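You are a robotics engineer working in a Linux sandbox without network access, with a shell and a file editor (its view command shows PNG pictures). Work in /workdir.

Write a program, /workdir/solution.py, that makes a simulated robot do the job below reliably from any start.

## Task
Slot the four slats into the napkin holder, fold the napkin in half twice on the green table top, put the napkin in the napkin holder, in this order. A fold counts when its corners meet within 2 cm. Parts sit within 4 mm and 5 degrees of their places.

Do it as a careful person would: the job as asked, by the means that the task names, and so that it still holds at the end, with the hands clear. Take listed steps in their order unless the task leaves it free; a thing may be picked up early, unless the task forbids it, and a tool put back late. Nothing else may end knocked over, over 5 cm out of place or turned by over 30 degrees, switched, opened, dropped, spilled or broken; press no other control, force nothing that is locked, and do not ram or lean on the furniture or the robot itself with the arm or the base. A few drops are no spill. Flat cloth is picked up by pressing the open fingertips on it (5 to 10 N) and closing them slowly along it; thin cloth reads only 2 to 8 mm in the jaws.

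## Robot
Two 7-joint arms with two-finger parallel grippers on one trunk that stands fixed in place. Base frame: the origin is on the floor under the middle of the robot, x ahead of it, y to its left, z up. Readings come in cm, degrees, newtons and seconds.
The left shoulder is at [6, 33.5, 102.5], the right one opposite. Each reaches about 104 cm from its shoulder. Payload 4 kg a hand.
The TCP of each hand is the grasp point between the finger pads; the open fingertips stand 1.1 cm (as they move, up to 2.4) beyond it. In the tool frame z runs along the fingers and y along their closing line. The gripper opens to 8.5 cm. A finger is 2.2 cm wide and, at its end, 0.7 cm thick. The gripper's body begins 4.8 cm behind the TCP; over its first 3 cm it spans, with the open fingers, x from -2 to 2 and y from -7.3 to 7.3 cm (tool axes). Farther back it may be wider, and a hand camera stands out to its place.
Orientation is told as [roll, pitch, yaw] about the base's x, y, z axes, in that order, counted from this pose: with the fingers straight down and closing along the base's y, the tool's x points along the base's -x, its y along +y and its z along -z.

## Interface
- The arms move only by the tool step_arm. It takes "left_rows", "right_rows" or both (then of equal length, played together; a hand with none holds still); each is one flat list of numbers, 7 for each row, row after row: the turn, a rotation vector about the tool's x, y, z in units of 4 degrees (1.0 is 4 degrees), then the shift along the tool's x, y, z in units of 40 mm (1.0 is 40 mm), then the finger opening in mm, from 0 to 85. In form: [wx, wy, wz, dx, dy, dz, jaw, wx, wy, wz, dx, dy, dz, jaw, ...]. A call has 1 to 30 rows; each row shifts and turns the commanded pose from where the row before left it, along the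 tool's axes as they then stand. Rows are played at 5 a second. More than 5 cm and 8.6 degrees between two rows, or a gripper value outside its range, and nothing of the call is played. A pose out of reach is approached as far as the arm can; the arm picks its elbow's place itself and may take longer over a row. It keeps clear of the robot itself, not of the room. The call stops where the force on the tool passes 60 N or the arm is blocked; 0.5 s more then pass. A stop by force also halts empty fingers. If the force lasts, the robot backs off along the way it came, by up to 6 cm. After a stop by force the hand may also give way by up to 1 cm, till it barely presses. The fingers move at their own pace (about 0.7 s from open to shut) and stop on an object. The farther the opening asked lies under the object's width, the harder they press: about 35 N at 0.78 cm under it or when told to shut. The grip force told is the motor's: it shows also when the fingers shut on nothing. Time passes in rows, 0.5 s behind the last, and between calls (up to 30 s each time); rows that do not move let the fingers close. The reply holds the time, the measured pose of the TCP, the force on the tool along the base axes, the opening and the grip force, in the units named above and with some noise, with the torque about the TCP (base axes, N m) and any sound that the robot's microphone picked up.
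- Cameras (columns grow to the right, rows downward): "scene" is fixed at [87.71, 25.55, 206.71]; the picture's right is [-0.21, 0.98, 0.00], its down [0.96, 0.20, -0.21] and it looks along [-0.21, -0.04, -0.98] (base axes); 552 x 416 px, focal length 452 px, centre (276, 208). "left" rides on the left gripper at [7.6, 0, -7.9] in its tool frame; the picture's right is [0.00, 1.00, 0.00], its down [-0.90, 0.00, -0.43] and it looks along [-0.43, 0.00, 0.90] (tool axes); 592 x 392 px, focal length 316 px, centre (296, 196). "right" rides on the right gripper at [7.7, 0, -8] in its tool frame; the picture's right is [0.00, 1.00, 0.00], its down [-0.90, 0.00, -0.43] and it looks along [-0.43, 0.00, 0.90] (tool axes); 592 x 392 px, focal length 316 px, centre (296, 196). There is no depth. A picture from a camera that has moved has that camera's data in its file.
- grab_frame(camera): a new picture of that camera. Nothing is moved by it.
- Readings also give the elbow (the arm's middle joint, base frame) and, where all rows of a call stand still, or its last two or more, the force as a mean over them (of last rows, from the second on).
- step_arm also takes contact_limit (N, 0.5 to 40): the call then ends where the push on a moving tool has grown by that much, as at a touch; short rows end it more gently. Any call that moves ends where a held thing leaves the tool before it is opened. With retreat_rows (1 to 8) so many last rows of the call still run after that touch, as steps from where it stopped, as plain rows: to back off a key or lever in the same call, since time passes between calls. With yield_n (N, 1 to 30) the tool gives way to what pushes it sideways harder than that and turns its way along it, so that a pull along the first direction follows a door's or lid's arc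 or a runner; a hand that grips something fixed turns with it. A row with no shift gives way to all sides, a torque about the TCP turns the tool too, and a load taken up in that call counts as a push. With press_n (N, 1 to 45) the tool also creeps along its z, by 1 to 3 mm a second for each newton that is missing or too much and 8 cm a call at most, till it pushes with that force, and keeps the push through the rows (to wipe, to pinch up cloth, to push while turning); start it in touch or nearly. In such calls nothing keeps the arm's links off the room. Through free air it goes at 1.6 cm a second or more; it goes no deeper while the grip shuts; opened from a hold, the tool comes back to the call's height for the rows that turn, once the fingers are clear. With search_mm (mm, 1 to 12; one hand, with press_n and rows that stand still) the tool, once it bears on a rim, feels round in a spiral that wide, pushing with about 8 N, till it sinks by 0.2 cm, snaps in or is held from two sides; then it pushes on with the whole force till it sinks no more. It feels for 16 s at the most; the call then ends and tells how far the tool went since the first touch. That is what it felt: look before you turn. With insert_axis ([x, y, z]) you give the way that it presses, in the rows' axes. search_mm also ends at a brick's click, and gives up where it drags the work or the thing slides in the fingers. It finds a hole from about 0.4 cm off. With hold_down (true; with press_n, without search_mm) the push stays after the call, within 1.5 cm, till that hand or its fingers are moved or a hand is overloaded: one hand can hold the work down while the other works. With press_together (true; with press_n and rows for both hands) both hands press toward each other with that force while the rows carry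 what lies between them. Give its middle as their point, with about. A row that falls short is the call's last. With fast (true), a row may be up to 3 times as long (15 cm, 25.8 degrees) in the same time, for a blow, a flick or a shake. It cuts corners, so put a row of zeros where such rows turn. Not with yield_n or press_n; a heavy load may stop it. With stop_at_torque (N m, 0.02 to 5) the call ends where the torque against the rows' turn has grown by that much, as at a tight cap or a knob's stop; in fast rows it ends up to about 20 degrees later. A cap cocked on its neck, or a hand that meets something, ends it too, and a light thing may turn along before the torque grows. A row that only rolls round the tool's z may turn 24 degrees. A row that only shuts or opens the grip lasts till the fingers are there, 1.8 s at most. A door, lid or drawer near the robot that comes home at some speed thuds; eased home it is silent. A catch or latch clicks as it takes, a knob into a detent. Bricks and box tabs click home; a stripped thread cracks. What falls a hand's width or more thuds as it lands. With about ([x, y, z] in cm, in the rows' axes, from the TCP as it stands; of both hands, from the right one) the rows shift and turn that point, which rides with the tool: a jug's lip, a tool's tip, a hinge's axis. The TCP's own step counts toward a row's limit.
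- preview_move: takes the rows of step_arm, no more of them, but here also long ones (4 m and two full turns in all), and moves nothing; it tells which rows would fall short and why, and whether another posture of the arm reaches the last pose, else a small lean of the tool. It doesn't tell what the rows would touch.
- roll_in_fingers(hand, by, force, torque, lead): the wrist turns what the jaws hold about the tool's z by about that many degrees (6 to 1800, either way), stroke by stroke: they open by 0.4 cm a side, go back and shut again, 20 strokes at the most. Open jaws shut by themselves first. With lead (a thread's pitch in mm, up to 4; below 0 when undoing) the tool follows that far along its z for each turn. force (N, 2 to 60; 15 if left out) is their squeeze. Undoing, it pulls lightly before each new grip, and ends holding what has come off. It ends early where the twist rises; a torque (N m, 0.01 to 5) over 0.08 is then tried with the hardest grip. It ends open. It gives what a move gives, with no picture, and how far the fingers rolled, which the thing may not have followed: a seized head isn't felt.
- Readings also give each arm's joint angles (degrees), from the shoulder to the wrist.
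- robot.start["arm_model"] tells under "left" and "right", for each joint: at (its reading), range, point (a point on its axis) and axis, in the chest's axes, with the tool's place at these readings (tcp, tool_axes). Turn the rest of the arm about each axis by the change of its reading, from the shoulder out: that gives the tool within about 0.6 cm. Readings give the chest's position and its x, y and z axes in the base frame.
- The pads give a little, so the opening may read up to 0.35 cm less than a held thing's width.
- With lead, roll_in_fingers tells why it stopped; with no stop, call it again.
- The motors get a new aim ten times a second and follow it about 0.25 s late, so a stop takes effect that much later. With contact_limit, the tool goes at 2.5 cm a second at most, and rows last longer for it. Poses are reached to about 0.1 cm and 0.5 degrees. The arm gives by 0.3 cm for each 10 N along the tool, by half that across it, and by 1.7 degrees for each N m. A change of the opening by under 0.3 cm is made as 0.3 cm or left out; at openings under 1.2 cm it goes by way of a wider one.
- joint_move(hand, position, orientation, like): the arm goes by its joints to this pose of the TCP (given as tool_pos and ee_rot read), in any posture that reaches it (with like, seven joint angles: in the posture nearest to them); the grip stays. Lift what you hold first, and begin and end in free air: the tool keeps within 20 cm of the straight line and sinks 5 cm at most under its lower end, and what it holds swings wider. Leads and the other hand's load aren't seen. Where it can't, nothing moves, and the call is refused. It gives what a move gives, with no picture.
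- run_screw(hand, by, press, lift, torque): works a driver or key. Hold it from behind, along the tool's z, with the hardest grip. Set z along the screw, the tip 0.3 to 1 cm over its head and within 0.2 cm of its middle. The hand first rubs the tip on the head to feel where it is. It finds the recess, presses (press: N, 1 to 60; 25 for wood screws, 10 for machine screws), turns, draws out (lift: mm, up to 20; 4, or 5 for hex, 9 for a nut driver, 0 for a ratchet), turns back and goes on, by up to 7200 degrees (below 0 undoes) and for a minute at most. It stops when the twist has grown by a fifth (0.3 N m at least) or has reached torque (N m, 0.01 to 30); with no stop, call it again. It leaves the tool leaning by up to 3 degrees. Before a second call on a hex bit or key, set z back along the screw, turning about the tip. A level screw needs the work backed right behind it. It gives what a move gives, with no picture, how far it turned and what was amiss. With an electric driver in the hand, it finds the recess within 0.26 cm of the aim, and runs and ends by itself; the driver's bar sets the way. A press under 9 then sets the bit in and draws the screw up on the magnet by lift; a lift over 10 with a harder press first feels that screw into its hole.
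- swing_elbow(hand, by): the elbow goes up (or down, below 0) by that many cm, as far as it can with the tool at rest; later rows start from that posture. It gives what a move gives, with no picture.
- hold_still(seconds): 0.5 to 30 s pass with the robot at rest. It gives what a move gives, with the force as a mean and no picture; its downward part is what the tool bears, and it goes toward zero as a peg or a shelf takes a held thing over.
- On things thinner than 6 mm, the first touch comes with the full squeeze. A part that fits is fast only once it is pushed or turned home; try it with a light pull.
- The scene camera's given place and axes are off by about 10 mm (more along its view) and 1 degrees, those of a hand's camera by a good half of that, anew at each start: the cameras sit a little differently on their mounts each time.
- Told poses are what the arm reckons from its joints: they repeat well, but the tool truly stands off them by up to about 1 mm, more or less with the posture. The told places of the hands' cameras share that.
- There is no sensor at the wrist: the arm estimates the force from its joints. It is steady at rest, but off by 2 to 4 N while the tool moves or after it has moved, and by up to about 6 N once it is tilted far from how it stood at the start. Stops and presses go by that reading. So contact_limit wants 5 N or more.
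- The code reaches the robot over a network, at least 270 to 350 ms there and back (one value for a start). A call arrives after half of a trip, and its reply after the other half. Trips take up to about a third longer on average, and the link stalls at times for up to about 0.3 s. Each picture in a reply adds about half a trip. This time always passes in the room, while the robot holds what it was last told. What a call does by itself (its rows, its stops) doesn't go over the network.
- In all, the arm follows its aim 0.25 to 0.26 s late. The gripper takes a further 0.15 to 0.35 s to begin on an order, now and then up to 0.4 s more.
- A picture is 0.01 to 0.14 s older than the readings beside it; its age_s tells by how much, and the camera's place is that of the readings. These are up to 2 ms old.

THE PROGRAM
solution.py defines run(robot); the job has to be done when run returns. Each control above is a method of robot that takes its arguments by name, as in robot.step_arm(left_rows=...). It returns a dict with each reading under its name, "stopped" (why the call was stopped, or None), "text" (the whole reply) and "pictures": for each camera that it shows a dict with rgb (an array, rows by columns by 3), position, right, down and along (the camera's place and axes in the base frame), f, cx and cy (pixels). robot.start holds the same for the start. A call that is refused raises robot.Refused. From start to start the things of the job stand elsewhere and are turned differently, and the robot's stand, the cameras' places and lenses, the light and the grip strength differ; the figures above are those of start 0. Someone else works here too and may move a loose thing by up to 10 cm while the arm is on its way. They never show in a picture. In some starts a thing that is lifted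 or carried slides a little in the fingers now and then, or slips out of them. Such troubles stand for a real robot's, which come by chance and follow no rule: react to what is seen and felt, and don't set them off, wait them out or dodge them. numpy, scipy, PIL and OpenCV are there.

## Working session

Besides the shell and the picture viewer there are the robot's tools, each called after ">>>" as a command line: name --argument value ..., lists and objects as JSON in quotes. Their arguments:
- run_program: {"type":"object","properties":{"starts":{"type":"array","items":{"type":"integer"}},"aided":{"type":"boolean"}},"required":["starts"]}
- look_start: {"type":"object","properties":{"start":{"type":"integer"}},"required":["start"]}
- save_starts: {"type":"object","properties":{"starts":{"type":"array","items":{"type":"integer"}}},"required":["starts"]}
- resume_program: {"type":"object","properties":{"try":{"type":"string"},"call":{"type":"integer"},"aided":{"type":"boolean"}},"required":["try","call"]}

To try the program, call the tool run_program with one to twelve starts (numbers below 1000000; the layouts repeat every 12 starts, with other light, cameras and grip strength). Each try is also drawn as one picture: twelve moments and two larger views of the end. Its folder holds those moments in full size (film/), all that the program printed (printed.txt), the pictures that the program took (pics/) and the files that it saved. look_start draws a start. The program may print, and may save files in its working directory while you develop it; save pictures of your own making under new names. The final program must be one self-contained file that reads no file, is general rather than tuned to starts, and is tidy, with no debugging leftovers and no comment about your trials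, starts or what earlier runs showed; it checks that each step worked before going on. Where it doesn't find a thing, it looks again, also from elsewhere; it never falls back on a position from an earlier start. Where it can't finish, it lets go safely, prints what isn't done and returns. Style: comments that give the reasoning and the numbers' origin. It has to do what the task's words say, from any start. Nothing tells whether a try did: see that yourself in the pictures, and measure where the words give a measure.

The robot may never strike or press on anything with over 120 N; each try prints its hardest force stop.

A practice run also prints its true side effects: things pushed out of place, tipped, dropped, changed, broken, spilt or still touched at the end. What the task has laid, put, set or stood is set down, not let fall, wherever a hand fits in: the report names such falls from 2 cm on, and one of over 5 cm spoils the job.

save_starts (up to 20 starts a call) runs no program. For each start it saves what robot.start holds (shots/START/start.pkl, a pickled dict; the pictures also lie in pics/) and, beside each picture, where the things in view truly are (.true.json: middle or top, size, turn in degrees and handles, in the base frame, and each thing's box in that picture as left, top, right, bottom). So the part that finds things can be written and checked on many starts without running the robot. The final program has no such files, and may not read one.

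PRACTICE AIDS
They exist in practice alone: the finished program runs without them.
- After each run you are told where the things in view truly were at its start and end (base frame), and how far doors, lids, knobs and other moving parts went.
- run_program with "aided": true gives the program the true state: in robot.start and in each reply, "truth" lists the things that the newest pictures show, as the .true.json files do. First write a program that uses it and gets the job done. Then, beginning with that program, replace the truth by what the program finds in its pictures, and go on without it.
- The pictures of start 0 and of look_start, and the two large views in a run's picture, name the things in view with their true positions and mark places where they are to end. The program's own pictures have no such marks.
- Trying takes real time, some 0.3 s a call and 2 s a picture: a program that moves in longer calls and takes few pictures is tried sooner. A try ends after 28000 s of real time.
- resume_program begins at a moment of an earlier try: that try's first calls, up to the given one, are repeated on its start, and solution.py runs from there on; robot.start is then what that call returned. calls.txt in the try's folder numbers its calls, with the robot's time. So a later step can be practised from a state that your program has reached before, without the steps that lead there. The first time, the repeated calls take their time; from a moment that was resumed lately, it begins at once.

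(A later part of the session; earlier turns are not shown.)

```bash
cd /workdir; cat src/b_vision.py
```

```text
# ---------------------------------------------------------------- pictures

# The hand cameras' told place and axes (right, down, along) in the tool's frame.
CAMERA_PLACE = np.array([7.65, 0.0, -7.94])
CAMERA_AXES = np.array([[0, -0.9026, -0.4306], [1, 0, 0], [0, -0.4306, 0.9026]])
CUBE = np.array(list(itertools.product((-1.0, 1.0), repeat=3)))


def grow(mask, by):
    """Widens a mask by so many cells, or narrows it if `by` is negative."""
    disc = cv2.getStructuringElement(cv2.MORPH_ELLIPSE, (2 * abs(by) + 1,) * 2)
    return (cv2.dilate if by > 0 else cv2.erode)(mask.astype(np.uint8), disc) > 0


def patches(mask, least):
    """The connected patches of at least so many cells, the largest first."""
    count, labels, stats, _ = cv2.connectedComponentsWithStats(mask.astype(np.uint8), connectivity=4)
    return [labels == i for i in sorted(range(1, count), key=lambda i: -stats[i, 4]) if stats[i, 4] >= least]


def rectangle(points):
    """Middle, sides and turn (within 45 degrees) of the smallest rectangle round the points, seen from above."""
    middle, sides, turn = cv2.minAreaRect(points[:, :2].astype(np.float32))
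    if round((turn - wrap(turn, 90)) / 90) % 2:
        sides = sides[::-1]
    return np.r_[middle, points[0, 2]], np.array(sides), wrap(turn, 90)


class Camera:
    """What has been learnt of one camera: how it truly sits on its mount, and how it renders the table's green."""

    def __init__(self, off_cm, off_degrees):
        self.fix = np.zeros(6)
        self.spread = np.repeat([off_cm, off_degrees], 3)
        self.green = None


class View:
    """One picture, with its pixels sorted by colour."""

    def __init__(self, camera, picture):
        self.camera = camera
        self.told = (np.array(picture["position"], float),
                     np.array([picture["right"], picture["down"], picture["along"]], float).T)
        self.f, self.centre = picture["f"], np.array([picture["cx"], picture["cy"]]) - 0.5
        self.rgb = np.asarray(picture["rgb"], np.float32)
        self.size = np.array(self.rgb.shape[1::-1])
        # log(R/G) and log(G/B), counted from those of the table, are free of shading and of the camera's cast.
        smooth = cv2.GaussianBlur(self.rgb, (0, 0), 0.7) + 4
        tint, bright = np.log(smooth[..., :2] / smooth[..., 1:]), smooth.max(2)
        if camera.green is None:
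            lit = tint[(bright > 60) & (tint[..., 1] > 0.08)]
            greenness = lit[:, 1] - 3 * lit[:, 0]
            camera.green = np.median(lit[greenness > np.percentile(greenness, 90)], axis=0)
            for _ in range(3):
                camera.green = np.median(lit[np.linalg.norm(lit - camera.green, axis=1) < 0.07], axis=0)
        # The limits lie midway between the table (0, 0), wood (0.35, 0.15), slats (0.8, -0.1) and blue (-0.2, -0.6).
        a, b = np.moveaxis(tint - camera.green, 2, 0)
        self.red = (a - 0.45 * b > 0.45) & (bright > 25)
        pale = (bright > 232) & (a + b > 0.1) & (b > -0.01)  # wood so bright that its red is clipped
        self.wood = (pale | (a > 0.16) & (b > 0.7 * a - 0.24)) & ~self.red & (bright > 45)
        self.green = (np.abs(a) < 0.11) & (b > -0.09 + 0.7 * np.maximum(a, 0)) & ~pale & (bright > 35)
        self.blue = (b < -0.38) & (a < 0.05) & (bright > 35)
        self.dark = (bright < 62) & ~self.red & ~self.green
        # The napkin's white has the tint of the robot's grey, but even in shadow it is 0.6 times as bright as the table.
        table = np.median(bright[self.green]) if self.green.any() else 255
        self.cloth = (b < -0.11) & (a < 0.2) & (bright > 0.6 * table) | self.blue & (b < -0.45)

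    def pose(self, fix=None):
        fix = self.camera.fix if fix is None else fix
        place, axes = self.told
        return place + axes @ fix[:3], axes @ turn_by(fix[3:])

    def tool(self):
        """The pose of the tool that carried the camera."""
        axes = self.told[1] @ CAMERA_AXES.T
        return self.told[0] - axes @ CAMERA_PLACE, axes

    def project(self, points, fix=None):
        place, axes = self.pose(fix)
        local = (points - place) @ axes
        return self.centre + self.f * local[..., :2] / np.maximum(local[..., 2:], 0.5)

    def on_level(self, pixels, z):
        """Where the rays of these pixels meet the height z."""
        place, axes = self.pose()
        pixels = np.asarray(pixels, float)
        rays = np.concatenate([(pixels - self.centre) / self.f, np.ones(pixels.shape[:-1] + (1,))], -1) @ axes.T
        return place + rays * (z - place[2]) / np.minimum(rays[..., 2:], -0.05)

    def at(self, mask, pixels, outside=False):
        cell = np.rint(pixels).astype(int)
        inside = ((cell >= 0) & (cell < self.size)).all(-1)
        cell = np.clip(cell, 0, self.size - 1)
        return np.where(inside, mask[cell[..., 1], cell[..., 0]], outside)

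    def shows(self, mask, points, outside=False):
        return self.at(mask, self.project(points), outside)

    def cover(self, things):
        """The pixels that these things take up."""
        mask = np.zeros(self.rgb.shape[:2], np.uint8)
        for thing in things:
            for middle, half in thing.boxes:
                corners = np.clip(self.project(thing.world(middle + CUBE * half)), -4000, 4000)
                cv2.fillConvexPoly(mask, cv2.convexHull(np.rint(corners * 8).astype(np.int32)), 1, shift=3)
        return mask > 0

    def table_top(self):
        """The pixels of the table and of what lies on it: the hull of the large green patches."""
        green = patches(grow(self.green, -2), 1200)
        mask = np.zeros(self.rgb.shape[:2], np.uint8)
        if green:
            cv2.fillConvexPoly(mask, cv2.convexHull(np.argwhere(np.any(green, axis=0))[:, ::-1].astype(np.int32)), 1)
        return mask > 0


class Thing:
    """A rigid thing made of boxes, each a (middle, half sizes) in the thing's own frame."""
    boxes = ()

    def __init__(self, place, axes, boxes=None):
        self.place, self.axes = np.array(place, float), axes
        self.boxes = self.boxes if boxes is None else np.array(boxes, float)
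        self.support = None  # set by fit: for each view, the share of the outline found where it should be

    def world(self, points):
        return self.place + np.asarray(points) @ self.axes.T

    def local(self, points):
        return (points - self.place) @ self.axes

    def moved(self, change):
        return type(self)(self.world(change[:3]), self.axes @ turn_by(change[3:6]), self.boxes)

    def distance(self, points):
        excess = np.abs(self.local(points)[..., None, :] - self.boxes[:, 0]) - self.boxes[:, 1]
        return (np.linalg.norm(np.maximum(excess, 0), axis=-1) + np.minimum(excess.max(-1), 0)).min(-1)

    def edges(self, eye):
        """(start, end, outward) of each edge between a face that the eye sees and one that it doesn't."""
        for middle, half in self.boxes:
            facing = np.array([eye - middle < -half, eye - middle > half])
            for (k, i, j), si, sj in itertools.product(((0, 1, 2), (1, 2, 0), (2, 0, 1)), (0, 1), (0, 1)):
                if facing[si, i] != facing[sj, j]:
                    out = np.zeros(3)
                    out[[i, j]] = 2 * si - 1, 2 * sj - 1
                    along = np.eye(3)[k] * (half[k] - 0.2)  # corners are blurred
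                    yield middle + out * half - along, middle + out * half + along, out

    def outline(self, view):
        """Points of the silhouette, their pixels and the outward normals there."""
        rows = []
        for start, end, out in self.edges(self.local(view.pose()[0])):
            length = np.linalg.norm(end - start)
            points = np.linspace(start, end, max(4, int(length / 0.4)))
            rows.append([points, points + 0.05 * (end - start) / length, points + 0.05 * out])
        points = np.concatenate(rows, axis=1)
        pixels, along, outward = view.project(self.world(points))
        normals = (along - pixels)[:, ::-1] * [1, -1]
        normals /= np.linalg.norm(normals, axis=1, keepdims=True) + 1e-9
        normals *= np.sign(((outward - pixels) * normals).sum(1))[:, None]
        keep = ((pixels > 5) & (pixels < view.size - 6)).all(1)
        if len(self.boxes) > 1:
            keep &= ~view.at(view.cover([self]), pixels + 2.5 * normals)
        return points[0, keep], pixels[keep], normals[keep]


class Slat(Thing):
    """Axes: along its length, through its faces, across its width. Sizes as measured in calibrated pictures."""
    boxes = np.array([([0, 0, 0], [9.65, 0.45, 2.0])])
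    body = np.mgrid[-9.4:9.5:0.94, -0.25:0.3:0.5, -1.8:1.9:0.9].reshape(3, -1).T
    weight, shading = 0.2, 1

    @staticmethod
    def colours(view):
        return view.red, ~view.red & ~view.dark

    def flipped(self, along, across):
        """The same slat with its axes named the other way round (signs of 1 or -1)."""
        return Slat(self.place, self.axes * [along, along * across, across])

    def lowest(self):
        return self.world(CUBE * self.boxes[0, 1])[:, 2].min()


class Holder(Thing):
    """Its origin is the middle of the base's top. Sizes as measured in calibrated pictures: a base of 24 x 24 x 1 cm,
    and posts 3.2 cm high, each a core with two outer cheeks and an inner pillar, between which the slots lie."""
    POST = 3.2
    SLOT_LINE, SLOT_END = 10.45, 9.75
    boxes = np.array([([0, 0, -0.5], [12, 12, 0.5])] + [
        ([sx * x, sy * y, 1.6], [a, b, 1.6]) for sx, sy in CUBE[::2, :2]
        for x, y, a, b in ((10.78, 10.78, 1.03, 1.03), (11.46, 9.4, 0.35, 0.35), (9.4, 11.46, 0.35, 0.35),
                           (9.45, 9.45, 0.4, 0.4))])
    weight, shading = 0.05, 1

    @staticmethod
    def colours(view):
        return view.wood | view.red, ~view.wood & ~view.red & ~view.dark

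    def slot(self, k):
        """A slat seated in side k."""
        return Slat(self.world(unit(90 * k) * self.SLOT_LINE + 2.0 * UP), self.axes @ turn_z(90 * k + 90))

    def filled(self, sides):
        """The holder with slats in these sides."""
        slats = [(self.local(self.slot(k).place), np.abs(turn_z(90 * k + 90) @ Slat.boxes[0, 1])) for k in sides]
        return Holder(self.place, self.axes, [*Holder.boxes, *slats])


class OpenFingers(Thing):
    """The straight edges of the two pads at full opening, in the tool's frame, short of their rounded corners.
    They move with the camera, so the arm's own errors don't enter and they weigh much more than the holder."""
    weight, shading = 2.0, 0

    @staticmethod
    def colours(view):
        return ~view.green & ~view.wood & ~view.red, view.green

    def edges(self, eye):
        for side in (1, -1):
            yield from np.array([([-1.02, 4.25, -1.2], [-1.02, 4.25, 0.4], [-1, -1, 0]),
                                 ([-0.55, 4.25, 0.91], [0.55, 4.25, 0.91], [0, -1, 1]),
                                 ([1.1, 4.94, 0.1], [1.1, 4.94, 0.55], [1, 1, 0]),
                                 ([1.0, 4.45, 0.79], [1.0, 4.8, 0.79], [1, 0, 1])]) * [1, side, 1]


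class Rim(Thing):
    """The table's edge that faces the robot: x runs into the table, y along the edge."""
    weight, shading = 0.05, 0

    @staticmethod
    def colours(view):
        return view.green, view.wood

    def edges(self, eye):
        yield np.array([[0, -40.0, 0], [0, 40, 0], [-1, 0, 0]])


def find_edges(view, thing, reach, hidden):
    """Looks along each normal of the outline, up to `reach` pixels, for the change from the thing's colour to the
    background's. Returns the points that have one, their normals, where it lies, and how many points were in view."""
    points, pixels, normals = thing.outline(view)
    if hidden is not None:
        clear = ~view.at(hidden, pixels - 3 * normals) & ~view.at(hidden, pixels + 3 * normals)
        points, pixels, normals = points[clear], pixels[clear], normals[clear]
    steps = np.arange(-reach - 3, reach + 3.5)
    inside, outside = (view.at(m, pixels[:, None] + steps[:, None] * normals[:, None]) for m in thing.colours(view))
    crossing = inside[:, 1:-5] & inside[:, 2:-4] & outside[:, 5:-1] & outside[:, 6:]
    found = crossing.any(1)
    offset = steps[3:-3][np.where(crossing, np.abs(steps[3:-3]), np.inf).argmin(1)][found]
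    pixels, normals = pixels[found], normals[found]
    # To a fraction of a pixel: add up how much of the inner colour the blurred pixels hold. For coloured things only
    # the hue counts, as their side faces and shadows change the brightness right at the edge.
    for _ in range(3 if found.any() else 0):
        line = pixels[:, None] + (offset[:, None] + np.arange(-3.5, 3.6, 0.5))[..., None] * normals[:, None]
        colour = cv2.remap(view.rgb, line.astype(np.float32), None, cv2.INTER_LINEAR, borderMode=cv2.BORDER_REPLICATE)
        inner, outer = colour[:, :3].mean(1), colour[:, -3:].mean(1)
        grey = (inner + outer) / (np.linalg.norm(inner + outer, axis=1, keepdims=True) + 1e-6)
        axis = inner - outer - thing.shading * grey * ((inner - outer) * grey).sum(1, keepdims=True)
        share = ((colour - outer[:, None]) * axis[:, None]).sum(2) / (((inner - outer) * axis).sum(1)[:, None] + 1e-6)
        offset = offset + np.clip(0.5 * share[:, 3:-3].sum(1) - 2.25, -1.5, 1.5)
    return points[found], normals, (pixels * normals).sum(1) + offset, len(points)


def fit(thing, views, freedom, reaches=(12, 8, 5, 3, 2, 2), cameras=(), known=(), hidden=None):
    """Moves the thing till its silhouette lies on the edges seen (robust least squares). `freedom` is how far off it
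    may be, in cm and degrees along and about its own axes. The mounts of `cameras` are fitted along with it, helped
    by `known`, pairs of a view and a thing whose place is certain."""
    spread = np.concatenate([freedom] + [camera.spread for camera in cameras])
    free = np.flatnonzero(spread)
    x = np.concatenate([np.zeros(6)] + [camera.fix for camera in cameras])
    sights = [(view, None) for view in views] + list(known)

    def misfit(x):
        moved, fixes = thing.moved(x), dict(zip(cameras, x[6:].reshape(-1, 6)))
        return [(view.project((other or moved).world(points), fixes.get(view.camera)) * normals).sum(1) - edge
                for (view, other), (points, normals, edge, _) in zip(sights, matches)]

    for reach in reaches:
        matches = [find_edges(view, other or thing.moved(x), reach, hidden) for view, other in sights]
        trust = np.concatenate([np.full(len(m[0]), (other or thing).weight) for m, (_, other) in zip(matches, sights)])
        for _ in range(2):
            error = np.concatenate(misfit(x))
            slope = np.array([np.concatenate(misfit(x + 0.01 * np.eye(len(x))[i])) - error for i in free]).T / 0.01
            weight = trust / (1 + (error / (0.3 * reach)) ** 2)
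            x[free] -= np.linalg.solve(slope.T @ (slope * weight[:, None]) + np.diag(spread[free] ** -2.0),
                                       slope.T @ (weight * error) + x[free] / spread[free] ** 2)
        for camera, fix in zip(cameras, x[6:].reshape(-1, 6)):
            camera.fix = fix.copy()
    fitted = thing.moved(x)
    fitted.support = np.array([(np.abs(e) < 1.5).sum() / max(m[3], 20) for e, m in zip(misfit(x), matches)])
    return fitted


def find_holder(view, level, level_doubt=0.0, last=None):
    """The holder, as the square of wood on the table, or None. `level` is the height of its base's top, if doubtful
    to be corrected from its size in the picture; its sides keep the numbers that they had in `last`."""
    eye = view.pose()[0]
    span = view.f / (eye[2] - level)  # pixels to a cm
    wood = (view.wood | view.red) & view.table_top()
    for patch in patches(grow(grow(grow(wood, int(0.8 * span)), -int(0.8 * span) - int(2.5 * span)), int(2.5 * span)), 200 * span ** 2):
        middle, sides, turn = rectangle(view.on_level(np.argwhere(patch)[:, ::-1], level))
        if level_doubt:
            middle = eye + (middle - eye) * np.clip(24.3 / sides.mean(), 0.7, 1.4)
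        if last:
            turn += 90 * round((azimuth_of(last.axes[:, 0]) - turn) / 90)
        holder = fit(Holder(middle, turn_z(turn), last and last.boxes), [view], [2, 2, level_doubt, 0, 0, 5],
                     (20, 12, 8, 5, 3, 2, 2))
        if holder.support[0] > 0.5:
            return holder
    return None


def filled_share(slat, views):
    """How much of the slat's body falls on red, or where the fingers or the picture's border hide it."""
    return np.mean([view.shows(view.red | view.dark, slat.world(Slat.body), True) for view in views])


def find_slats(views, spot, level, seated):
    """The loose slats round a spot, however they lie. Space is carved down to what is red in all views; slats are
    the straight bars in it, and the roll of each is that which fits the edges best."""
    cells = spot * [1, 1, 0] + np.mgrid[-17:17:0.4, -17:17:0.4, level + 0.4:level + 10:0.4].reshape(3, -1).T
    for view in views:
        cells = cells[view.shows(view.red | view.dark, cells, True)]
    cells = cells[np.sum([view.shows(view.red, cells) for view in views], axis=0) >= len(views) - 1]
    for slat in seated:
        cells = cells[slat.distance(cells) > 0.8]
    chance, slats = np.random.default_rng(0), []
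    for _ in range(7):
        if len(cells) < 200:
            break
        best = 0, None, None
        for a, b in chance.choice(cells, (600, 2)):
            if np.linalg.norm(a - b) > 9:
                along = (b - a) / np.linalg.norm(b - a)
                where = (cells - a) @ along
                near = ((cells - a) ** 2).sum(1) - where ** 2 < 0.7 ** 2
                count = np.minimum(np.unique(np.floor(where[near]), return_counts=True)[1], 12).sum()
                best = max(best, (count, a, along), key=lambda entry: entry[0])
        if best[0] < 100:
            break
        _, middle, along = best
        for _ in range(4):
            where = (cells - middle) @ along
            bar = ((cells - middle) ** 2).sum(1) - where ** 2 < 2.3 ** 2
            middle = cells[bar].mean(0)
            along = np.linalg.eigh(np.cov(cells[bar].T))[1][:, 2]
        middle = middle + along * np.percentile((cells[bar] - middle) @ along, [1, 99]).mean()
        level_side = unit(azimuth_of(along) + 90)
        upright, tries = np.c_[along, level_side, np.cross(along, level_side)], []
        for roll in np.arange(0, 180, 22.5):
            slat = Slat(middle, upright @ turn_by([roll, 0, 0]))
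            slat.place[2] += max(0.0, level - slat.lowest())
            tries.append(fit(slat, views, [1.5, 1, 1, 15, 5, 5], (14, 9, 5, 3, 2)))
        slat = max(tries, key=lambda s: s.support.mean() + filled_share(s, views))
        # The roll is what the pictures tell least well, and a slat cannot rest a few degrees off its edge or face.
        roll = wrap(math.degrees(math.atan2(*slat.axes[2, 1:])), 90)
        if abs(roll) < 14:
            slat = fit(slat.moved([0, 0, 0, -roll, 0, 0]), views, [1, 1, 1, 0, 2, 2], (5, 3, 2))
        if slat.support.mean() > 0.3 and filled_share(slat, views) > 0.8 and slat.lowest() > level - 0.6 and all(
                (other.distance(slat.world(Slat.body)) < 0).mean() < 0.1 for other in slats + seated):
            slats.append(slat)
            bar = slat.distance(cells) < 1.2
        cells = cells[~bar]
    # In a row of slats, the images of different ones can add up to a ghost above them, which has no red of its own.
    low = [slat for slat in slats if slat.lowest() < level + 1.5]
    return [slat for slat in slats if slat in low or max(
        view.shows(view.red & ~grow(view.cover(low + seated), 2), slat.world(Slat.body)).mean() for view in views) > 0.15]



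class Outline:
    """The napkin as it lies, in the rim's frame. Its corners run near left, near right, far right, far left."""

    def __init__(self, points):
        self.middle, self.sides, self.turn = rectangle(points)
        self.corners = np.array([points[np.argmax(points @ unit(self.turn + a))] for a in (135, -135, -45, 45)])
        self.fullness = cv2.contourArea(points[:, :2].astype(np.float32)) / self.sides.prod()


def cloth_points(view, rim, height=0.0):
    """The border of the napkin's pixels, cast on the table, or None if there are none."""
    span = view.f / (view.pose()[0][2] - rim.place[2])  # pixels to a cm
    blue = grow(grow(view.blue, -1), 1)
    # No part of the check lies more than 2.5 cm from a blue square.
    mask = grow(grow(grow(view.cloth, 1), -3), 2) & (cv2.distanceTransform((~blue).astype(np.uint8), cv2.DIST_L2, 5) < 2.8 * span)
    patch = max(patches(mask, 12 * span ** 2), key=lambda p: (p & blue).sum(), default=None)
    if patch is None:
        return None
    border = max(cv2.findContours(patch.astype(np.uint8), cv2.RETR_EXTERNAL, cv2.CHAIN_APPROX_NONE)[0], key=len)[:, 0]
    return rim.local(view.on_level(border, rim.place[2] + height)) * [1, 1, 0]
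```

```bash
cd /workdir; cat src/c_bench.py; cat dev/z_dev.py dev/cl.py dev/var.py
```

```text
# ---------------------------------------------------------------- the workplace

class Bench:
    """The robot at the table: moving about, looking, and what is known of table and holder."""

    def __init__(self, robot):
        self.robot, self.arms = robot, Arms(robot)
        # The mounts' errors as the robot's description gives them.
        self.cameras = {"scene": Camera(1.2, 1.0), "left": Camera(0.5, 0.6), "right": Camera(0.5, 0.6)}
        self.table = self.holder = None
        self.seated = []

    @property
    def level(self):
        """The height of the table top, 1 cm under the holder's floor."""
        return self.holder.place[2] - 1.0

    def go(self, ways, step=4.0):
        """A move through free air."""
        if not self.arms.follow(ways, step):
            raise Mishap("a move was cut short")

    def rest(self, *hands):
        """Before the shoulder and outward: clear of the table, the other arm and the scene camera's view."""
        arms = self.arms
        for hand in hands:
            place = arms.shoulder[hand] + [33, 22 * SIDE[hand], -3]
            if np.linalg.norm(arms.pose(hand)[0] - place) > 3:
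                arms.move(hand, (place, join_axes(50 * SIDE[hand]), 0 if arms.holds(hand) else 8.5))
                arms.reset_posture(hand)
            if np.linalg.norm(arms.pose(hand)[0] - place) > 3:
                self.go({hand: [(place, join_axes(50 * SIDE[hand]))]})

    def rise(self, hand, by, opening=None):
        """Lifts a hand, drawing it towards the shoulder as far as the arm needs for that."""
        place, axes = self.arms.pose(hand)
        inward = unit(azimuth_of(self.arms.shoulder[hand] - place))
        way = [place + UP * by + inward * d for d in range(8)]
        goal = next((p for p in way if self.arms.margin(hand, p, axes) > 0), way[0])
        return self.arms.move(hand, (goal, axes, self.arms.jaw[hand] if opening is None else opening), step=2.0)

    def look(self, camera):
        if camera != "scene":
            self.arms.settle()
        return View(self.cameras[camera], self.robot.grab_frame(camera=camera)["pictures"][camera])

    def look_at(self, hand, target, distance, slant=(0, 0), heading=None):
        """A picture of the target, with the line of sight leaning by `slant`, or as near to that as the arm reaches."""
        arms = self.arms
        outward = azimuth_of(target - arms.shoulder[hand])
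        now = arms.angles(hand, *arms.pose(hand))[0]
        best = math.inf, None
        for extra, turn in itertools.product(range(-20, 61, 4), outward + np.arange(-150, 151, 15)):
            turn = turn if heading is None else heading
            sight = join_axes(turn, *(slant + unit(outward)[:2] * extra))
            axes = np.c_[sight[:, 1], -sight[:, 0], sight[:, 2]] @ CAMERA_AXES.T
            place = target - sight[:, 2] * distance - axes @ CAMERA_PLACE
            # With the fingers near upright, the wrist stays well bent on the way from one view to the next.
            cost = abs(extra) + 0.5 * np.hypot(*split_axes(axes)[1:]) + 0.02 * abs(turn - now)
            if cost < best[0] and arms.margin(hand, place, axes) > 1.5 and place[2] > self.level + 13:
                best = cost, (place, axes, 8.5)
        if best[1]:
            self.rest(OTHER[hand])
            self.go({hand: [best[1]]})
            return self.look(hand)
        raise Mishap("a place cannot be looked at")

    def nearer_hand(self, target):
        return min(HANDS, key=lambda h: apart(target, self.arms.shoulder[h]))

    def search_holder(self):
        """The scene camera first, then the hand cameras from high up along the table."""
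        self.rest(*HANDS)
        # Before anything is measured, the holder is taken to be at desk height, and its size tells the rest.
        level, doubt = (self.holder.place[2], 0.0) if self.table else (75.0, 4.0)
        for hand, ahead, aside in ((None, 0, 0), ("right", 65, 25), ("left", 65, -10), ("left", 65, 20)):
            if hand:
                self.go({hand: [(self.arms.shoulder[hand] + [ahead - 25, aside, 12], join_axes(0, 40), 8.5)]})
            holder = find_holder(self.look(hand or "scene"), level, doubt, self.holder)
            self.rest(*HANDS)
            if holder:
                self.holder = holder
                return
        raise GiveUp("the napkin holder is not to be seen")

    def calibrate(self):
        """Finds the holder, the table's height and the three cameras' true mounts in one fit. Each hand sees the
        holder with four turns of the wrist, which tells a fault of the mount from one in the holder's place."""
        for _ in range(4):
            self.search_holder()
            views = []
            for hand in ("right", "left"):
                outward = azimuth_of(self.holder.place - self.arms.shoulder[hand])
                for turn, distance in ((-130, 40), (-50, 33), (30, 42), (110, 33)):
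                    views.append(self.look_at(hand, self.holder.place, distance, heading=outward + turn * SIDE[hand]))
                    self.holder = find_holder(views[-1], self.holder.place[2], 2.0, self.holder) or self.holder
            for camera in self.cameras.values():
                camera.fix = np.zeros(6)
            holder = fit(self.holder, views, [2, 2, 2, 0, 0, 3], (30, 22, 14, 10, 6, 4, 3, 2, 2),
                         [self.cameras[h] for h in HANDS], [(view, OpenFingers(*view.tool())) for view in views])
            self.rest(*HANDS)
            scene = self.look("scene")
            seen = fit(holder, [scene], np.zeros(6), (16, 12, 8, 5, 3, 2), [self.cameras["scene"]])
            # If the holder was moved meanwhile, some of the views don't agree.
            if holder.support[:len(views)].min() > 0.5 and seen.support[0] > 0.4:
                self.holder = holder
                middle, sides, turn = rectangle(scene.on_level(np.argwhere(grow(scene.table_top(), 2))[:, ::-1], self.level))
                self.table = Thing(middle, turn_z(turn), [([0, 0, -1.5], [*sides / 2, 1.5])])
                return
        raise GiveUp("the pictures of the holder do not agree")

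    def table_cells(self, height, border=0.0, pitch=0.5):
        """A grid over the table, at that height above it."""
        a, b = self.table.boxes[0, 1, :2] + border
        x, y = np.mgrid[-a:a:pitch, -b:b:pitch]
        return self.table.world(np.dstack([x, y, np.full(x.shape, height)]))

    def inside_rim(self, points):
        """How far the points lie from the table's nearest edge."""
        return (self.table.boxes[0, 1, :2] - np.abs(self.table.local(points)[..., :2])).min(-1)

    def inspect_holder(self, hand=None):
        """Measures the holder from above and tells which of its sides have a slat seated. Returns the view."""
        for _ in range(3):
            view = self.look_at(hand or self.nearer_hand(self.holder.place), self.holder.place, 36)
            holder = fit(self.holder, [view], [1, 1, 0, 0, 0, 3])
            if holder.support[0] < 0.6:
                holder = find_holder(view, self.holder.place[2], last=self.holder)
            if not holder:
                self.search_holder()
                continue
            moved = apart(holder.place, self.holder.place)
            # Seen from the holder's middle, a slat that stands 0.4 cm high shows 1 pixel further out.
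            slats = [fit(holder.slot(k), [view], [0.05, 0.03, 0.03, 0, 0, 0], (3, 2)) for k in range(4)]
            self.seated = [k for k in range(4) if slats[k].support[0] > 0.38 and filled_share(slats[k], [view]) > 0.75]
            self.holder = fit(holder.filled(self.seated), [view], [0.3, 0.3, 0, 0, 0, 1], (4, 3, 2))
            if moved < 4:
                return view
        raise Mishap("the holder could not be measured")


# ================= DEV ONLY
import pickle as _pk, time as _tm, traceback as _tb, functools as _ft, os as _os
_LOG = open('log.txt', 'w'); _REC = open('rec.pkl', 'wb'); _S = {'n': 0, 't': 0, 'depth': 0, 'truth': None}
def _fmt(x):
    if isinstance(x, Holder): return f"H{x.place.round(2).tolist()} y{azimuth_of(x.axes[:,0]):.2f} s{None if x.support is None else x.support.round(2).tolist()}"
    if isinstance(x, Slat): return f"S{x.place.round(2).tolist()} y{azimuth_of(x.axes[:,0]):.1f} p{math.degrees(math.asin(np.clip(x.axes[2,0],-1,1))):.1f} r{math.degrees(math.atan2(x.axes[2,1],x.axes[2,2])):.1f} s{None if x.support is None else x.support.round(2).tolist()}"
    if isinstance(x, Grip): return f"G{x.place.round(2).tolist()}{split_axes(x.axes).round(1).tolist()}"
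    if isinstance(x, View): return 'view'
    if isinstance(x, np.ndarray): return str(x.round(2).tolist()) if x.size <= 24 else f'arr{x.shape}'
    if isinstance(x, (float, np.floating)): return f'{x:.2f}'
    if isinstance(x, dict): return '{' + ', '.join(f'{k}:{_fmt(v)}' for k, v in x.items()) + '}'
    if isinstance(x, (list, tuple)): return '[' + ', '.join(map(_fmt, x[:6])) + (f' ..{len(x)}' if len(x) > 6 else '') + ']'
    if hasattr(x, 'brief'): return x.brief()
    return str(x)[:90] if not str(x).startswith('<') else type(x).__name__
def log(*a):
    _LOG.write(f"{_S['n']:4d} {_S['t']:6.1f} " + '  ' * _S['depth'] + ' '.join(x if isinstance(x, str) else _fmt(x) for x in a) + '\n'); _LOG.flush()
def _trace(owner, *names):
    for name in names:
        f = owner[name] if isinstance(owner, dict) else getattr(owner, name)
        def make(f, name):
            def g(*a, **k):
                args = a if isinstance(owner, dict) else a[1:]
                log('>', name, *args, *([k] if k else [])); _S['depth'] += 1; t = _tm.process_time()
                try: r = f(*a, **k)
                finally: _S['depth'] -= 1
                if r is not None or _tm.process_time() - t > 1: log('<', name, r, f'cpu{_tm.process_time()-t:.1f}')
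                return r
            return g
        if isinstance(owner, dict): owner[name] = make(f, name)
        else: setattr(owner, name, make(f, name))
def _init(s, *a):
    Exception.__init__(s, *a); log('!!', type(s).__name__, *a, [f'{f.name}:{f.lineno}' for f in _tb.extract_stack()[:-1] if f.name != 'g'][-4:])
Mishap.__init__ = GiveUp.__init__ = _init
_fit = fit
def fit(thing, views, freedom, *a, **k):
    r = _fit(thing, views, freedom, *a, **k)
    who = _tb.extract_stack()[-2].name
    if who in ('close_on', 'seat', 'calibrate', 'inspect_holder'): log('fit', r, 'd', thing.local(r.place))
    return r
def _truth(T):
    out = []
    for t in T:
        if t['name'] == 'napkin': out.append(f"N{t['own_corners']} top{t['top_z']}")
        elif 'centre' in t and t['name'] in ('side slat', 'napkin holder', 'slotted block') and _S.get('all', 1): out.append(f"{t['name'][:2]}{t['centre']}{t['yaw']}/{t['tilt']}")
    return ' '.join(out).replace(', ', ',')
class _Proxy:
    def __init__(s, robot):
        s._r = robot; s.Refused = robot.Refused
        s.start = robot.start; s._rec('start', {}, robot.start)
    def _rec(s, name, k, r):
        q = dict(r); q['pictures'] = {c: dict(p, rgb=cv2.imencode('.png', np.asarray(p['rgb']))[1] if name == 'start' else None) for c, p in (r.get('pictures') or {}).items()}
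        _pk.dump((name, k, q), _REC); _REC.flush()
        if r.get('truth'): _S['truth'] = r['truth']
    def __getattr__(s, name):
        f = getattr(s._r, name)
        def g(**k):
            r = f(**k); _S['n'] += 1; _S['t'] = r.get('time', _S['t']); s._rec(name, k, r)
            if name == 'grab_frame': log('pic', k['camera'], _truth(r.get('truth') or []))
            elif name == 'step_arm':
                hs = [h for h in HANDS if h + '_rows' in k]
                def pose(h):
                    R = Rotation.from_euler('xyz', r[h + '_ee_rot'], degrees=True).as_matrix() @ np.diag([-1., 1, -1])
                    return f"{h[0]}{r[h+'_tool_pos']}{split_axes(R).round().astype(int).tolist()} F{r[h+'_contact_force']} w{r[h+'_width']} j{np.round(r[h+'_joint angles'][4:]).astype(int).tolist()}".replace(', ', ',')
                extra = [l for l in r['text'].split('\n') if 'stops so far' not in l and not l.startswith(('time', 'left_', 'right_', 'chest', 'left joints', 'right joints'))]
                log('mv', len(k[hs[0] + '_rows']) // 7, *[pose(h) for h in hs], *[f'{a}={v}' for a, v in k.items() if 'rows' not in a], *[('## ' + l[:200]) for l in extra if l.strip()])
            elif name != 'hold_still': log('@@', name, k, r['text'][:0])
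            return r
        return g
_trace(globals(), 'find_slats')
_trace(Bench, 'search_holder', 'calibrate', 'inspect_holder')
_trace(Slatting, 'loose_spots', 'handle', 'take', 'close_on', 'carry', 'seat', 'stand', 'turn_up', 'shift', 'let_go', 'set_down')
_run = run
def run(robot):
    try: _run(_Proxy(robot))
    except Exception:
        log(_tb.format_exc()); print(_tb.format_exc()[-600:])
    log('end')

_S['all'] = 0
def _brief(s):
    return f"O m{_F.rim.world(s.middle)[:2].round(1).tolist()} s{s.sides.round(1).tolist()} t{s.turn:.1f} f{s.fullness:.2f} c{_F.rim.world(s.corners)[:, :2].round(1).tolist()}".replace(', ', ',')
Outline.brief = _brief
_fi = Folding.__init__
def _fi2(s, b):
    global _F; _F = s; _fi(s, b)
Folding.__init__ = _fi2
_trace(Folding, 'survey', 'slide', 'to_rim', 'fold', 'put_away')
def _peek(s):
    for h in HANDS: s.bench.robot.grab_frame(camera=h)
Folding.peek = _peek
_LAY={(66.6,-10.3):0,(68.3,-7.4):1,(67.8,-7.4):2,(73.1,-8.2):3,(71.3,-13.0):4,(64.1,-9.2):5,(70.8,-8.5):6,(74.6,-11.8):7,(66.6,-6.0):8,(72.5,-11.8):9,(71.2,-7.2):10,(69.6,-6.3):11}
def _run(robot):
    bench = Bench(robot)
    try:
        bench.calibrate()
        L = min(_LAY.items(), key=lambda e: apart(bench.holder.place[:2], e[0]))[1]
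        for k, v in VARIANT.get(L, {}).items(): setattr(Folding, k, v)
        log('variant', L, VARIANT.get(L))
        if SLATS: Slatting(bench).run()
        Folding(bench).run()
        bench.rest(*HANDS)
    except (GiveUp, Mishap) as reason:
        print("Not finished:", reason)
SLATS = False
VARIANT = {0: dict(K=0), 1: dict(K=2), 7: dict(K=4), 9: dict(K=1), 2: dict(K=3), 4: dict(K=5)}
_fold = Folding.fold
def _efold(self, folds, lane):
    if folds == 0: return _fold(self, folds, lane)
    bench, arms, hem = self.bench, self.arms, self.scoop()
    L, e = hem.hanging, 6.0
    def carry(keys, pitch=1.3):
        pts = []
        for k in keys:
            k = np.array([k[0], lane, k[1]]) if len(k) == 2 else k
            pts += line(self._at, k, pitch); self._at = k
        bench.go({h: [self.tips(p + hem.offset[h] - 0.1 * SIDE[h] * Y, hem.axes(h)) for p in pts] for h in HANDS})
    self._at = start = hem.middle + hem.BITE
    carry([hem.middle + [3, 0, 18]], 2)
    LAND = {'A0': [(e - 3.5, L + 2)], 'A1': [(2.5, L + 1.5), (3.2, L - .3), (8, L - 1.8), (13.5, L - 5), (18.5, L - 10)]}
    RET = {'R0': [(18, 12.15), (14.6, 10.7), (11.5, 9), (8.9, 6.9), (6.5, 4.5), (3.2, 2.0)],
           'R1': [(18, 13.5), (14.2, 13.3), (11, 12.6), (8.2, 11.2), (5.8, 9), (3.6, 5.2)],
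           'R2': [(17, 14), (14.5, 13), (12, 11.7), (9, 9.7), (6.3, 7), (3.8, 3.5)]}
    combos = [('A0', 'R0'), ('A1', 'R1'), ('A0', 'R2'), ('A1', 'R0'), ('A0', 'R1'), ('A1', 'R2')]
    for n in range(6):
        a, r = combos[(n + self.K) % 6]
        carry(LAND[a][:1], 2); arms.settle(1.0); log('TRY', a, r); bench.look('left')
        carry(LAND[a][1:] + [(e + x, z) for x, z in RET[r][:5]])
        hover, ways, seen = self._at, {}, {}
        for hand in HANDS:
            expected = np.array([e, lane + hem.corners[hand][1] - hem.middle[1], 0])
            corner = self.bottom_corner(hand, expected)
            log("corner", hand, self.rim.world(expected), corner is not None and self.rim.world(corner))
            seen[hand] = corner = expected if corner is None else corner
        for hand in HANDS:
            goal = (seen[hand] - hem.corners[hand]) * [1, 1, 0] + start + 0.3 * UP + self.AIM[folds][hand]
            via = goal + [RET[r][5][0] - 2.7, 0, RET[r][5][1] - .8]
            ways[hand] = [self.tips(p + hem.offset[hand], hem.axes(hand)) for p in [*np.linspace(hover, via, 5)[1:], *np.linspace(via, goal, 5)[1:]]]
        bench.go(ways)
        for hand in HANDS:
            corner = self.bottom_corner(hand, seen[hand])
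            log("again", hand, self.rim.world(seen[hand]), corner is not None and self.rim.world(corner))
        if n == 5: break
        self._at = np.array([e + 2.7, lane, .8])
        carry([(e + 6, 8), (e + 7, 16), (e + 3, 24)], 2)
    ways = {}
    for hand in HANDS:
        place, turned = arms.pose(hand)
        ways[hand] = [(place + turned[:, 1] * opening / 2 - self.rim.axes[:, 0] * back + UP * up, turned, opening)
                      for opening, back, up in [(1.6, 0, 0)] * 4 + [(2.6, 1, 0), (3.6, 2, 0), (4.6, 3, 0), (5, 4, 0), (5, 6, 1), (5, 5, 9)]]
    bench.go(ways)
    self.survey(np.array([e + 8, lane, 0]))
Folding.fold = _efold
```

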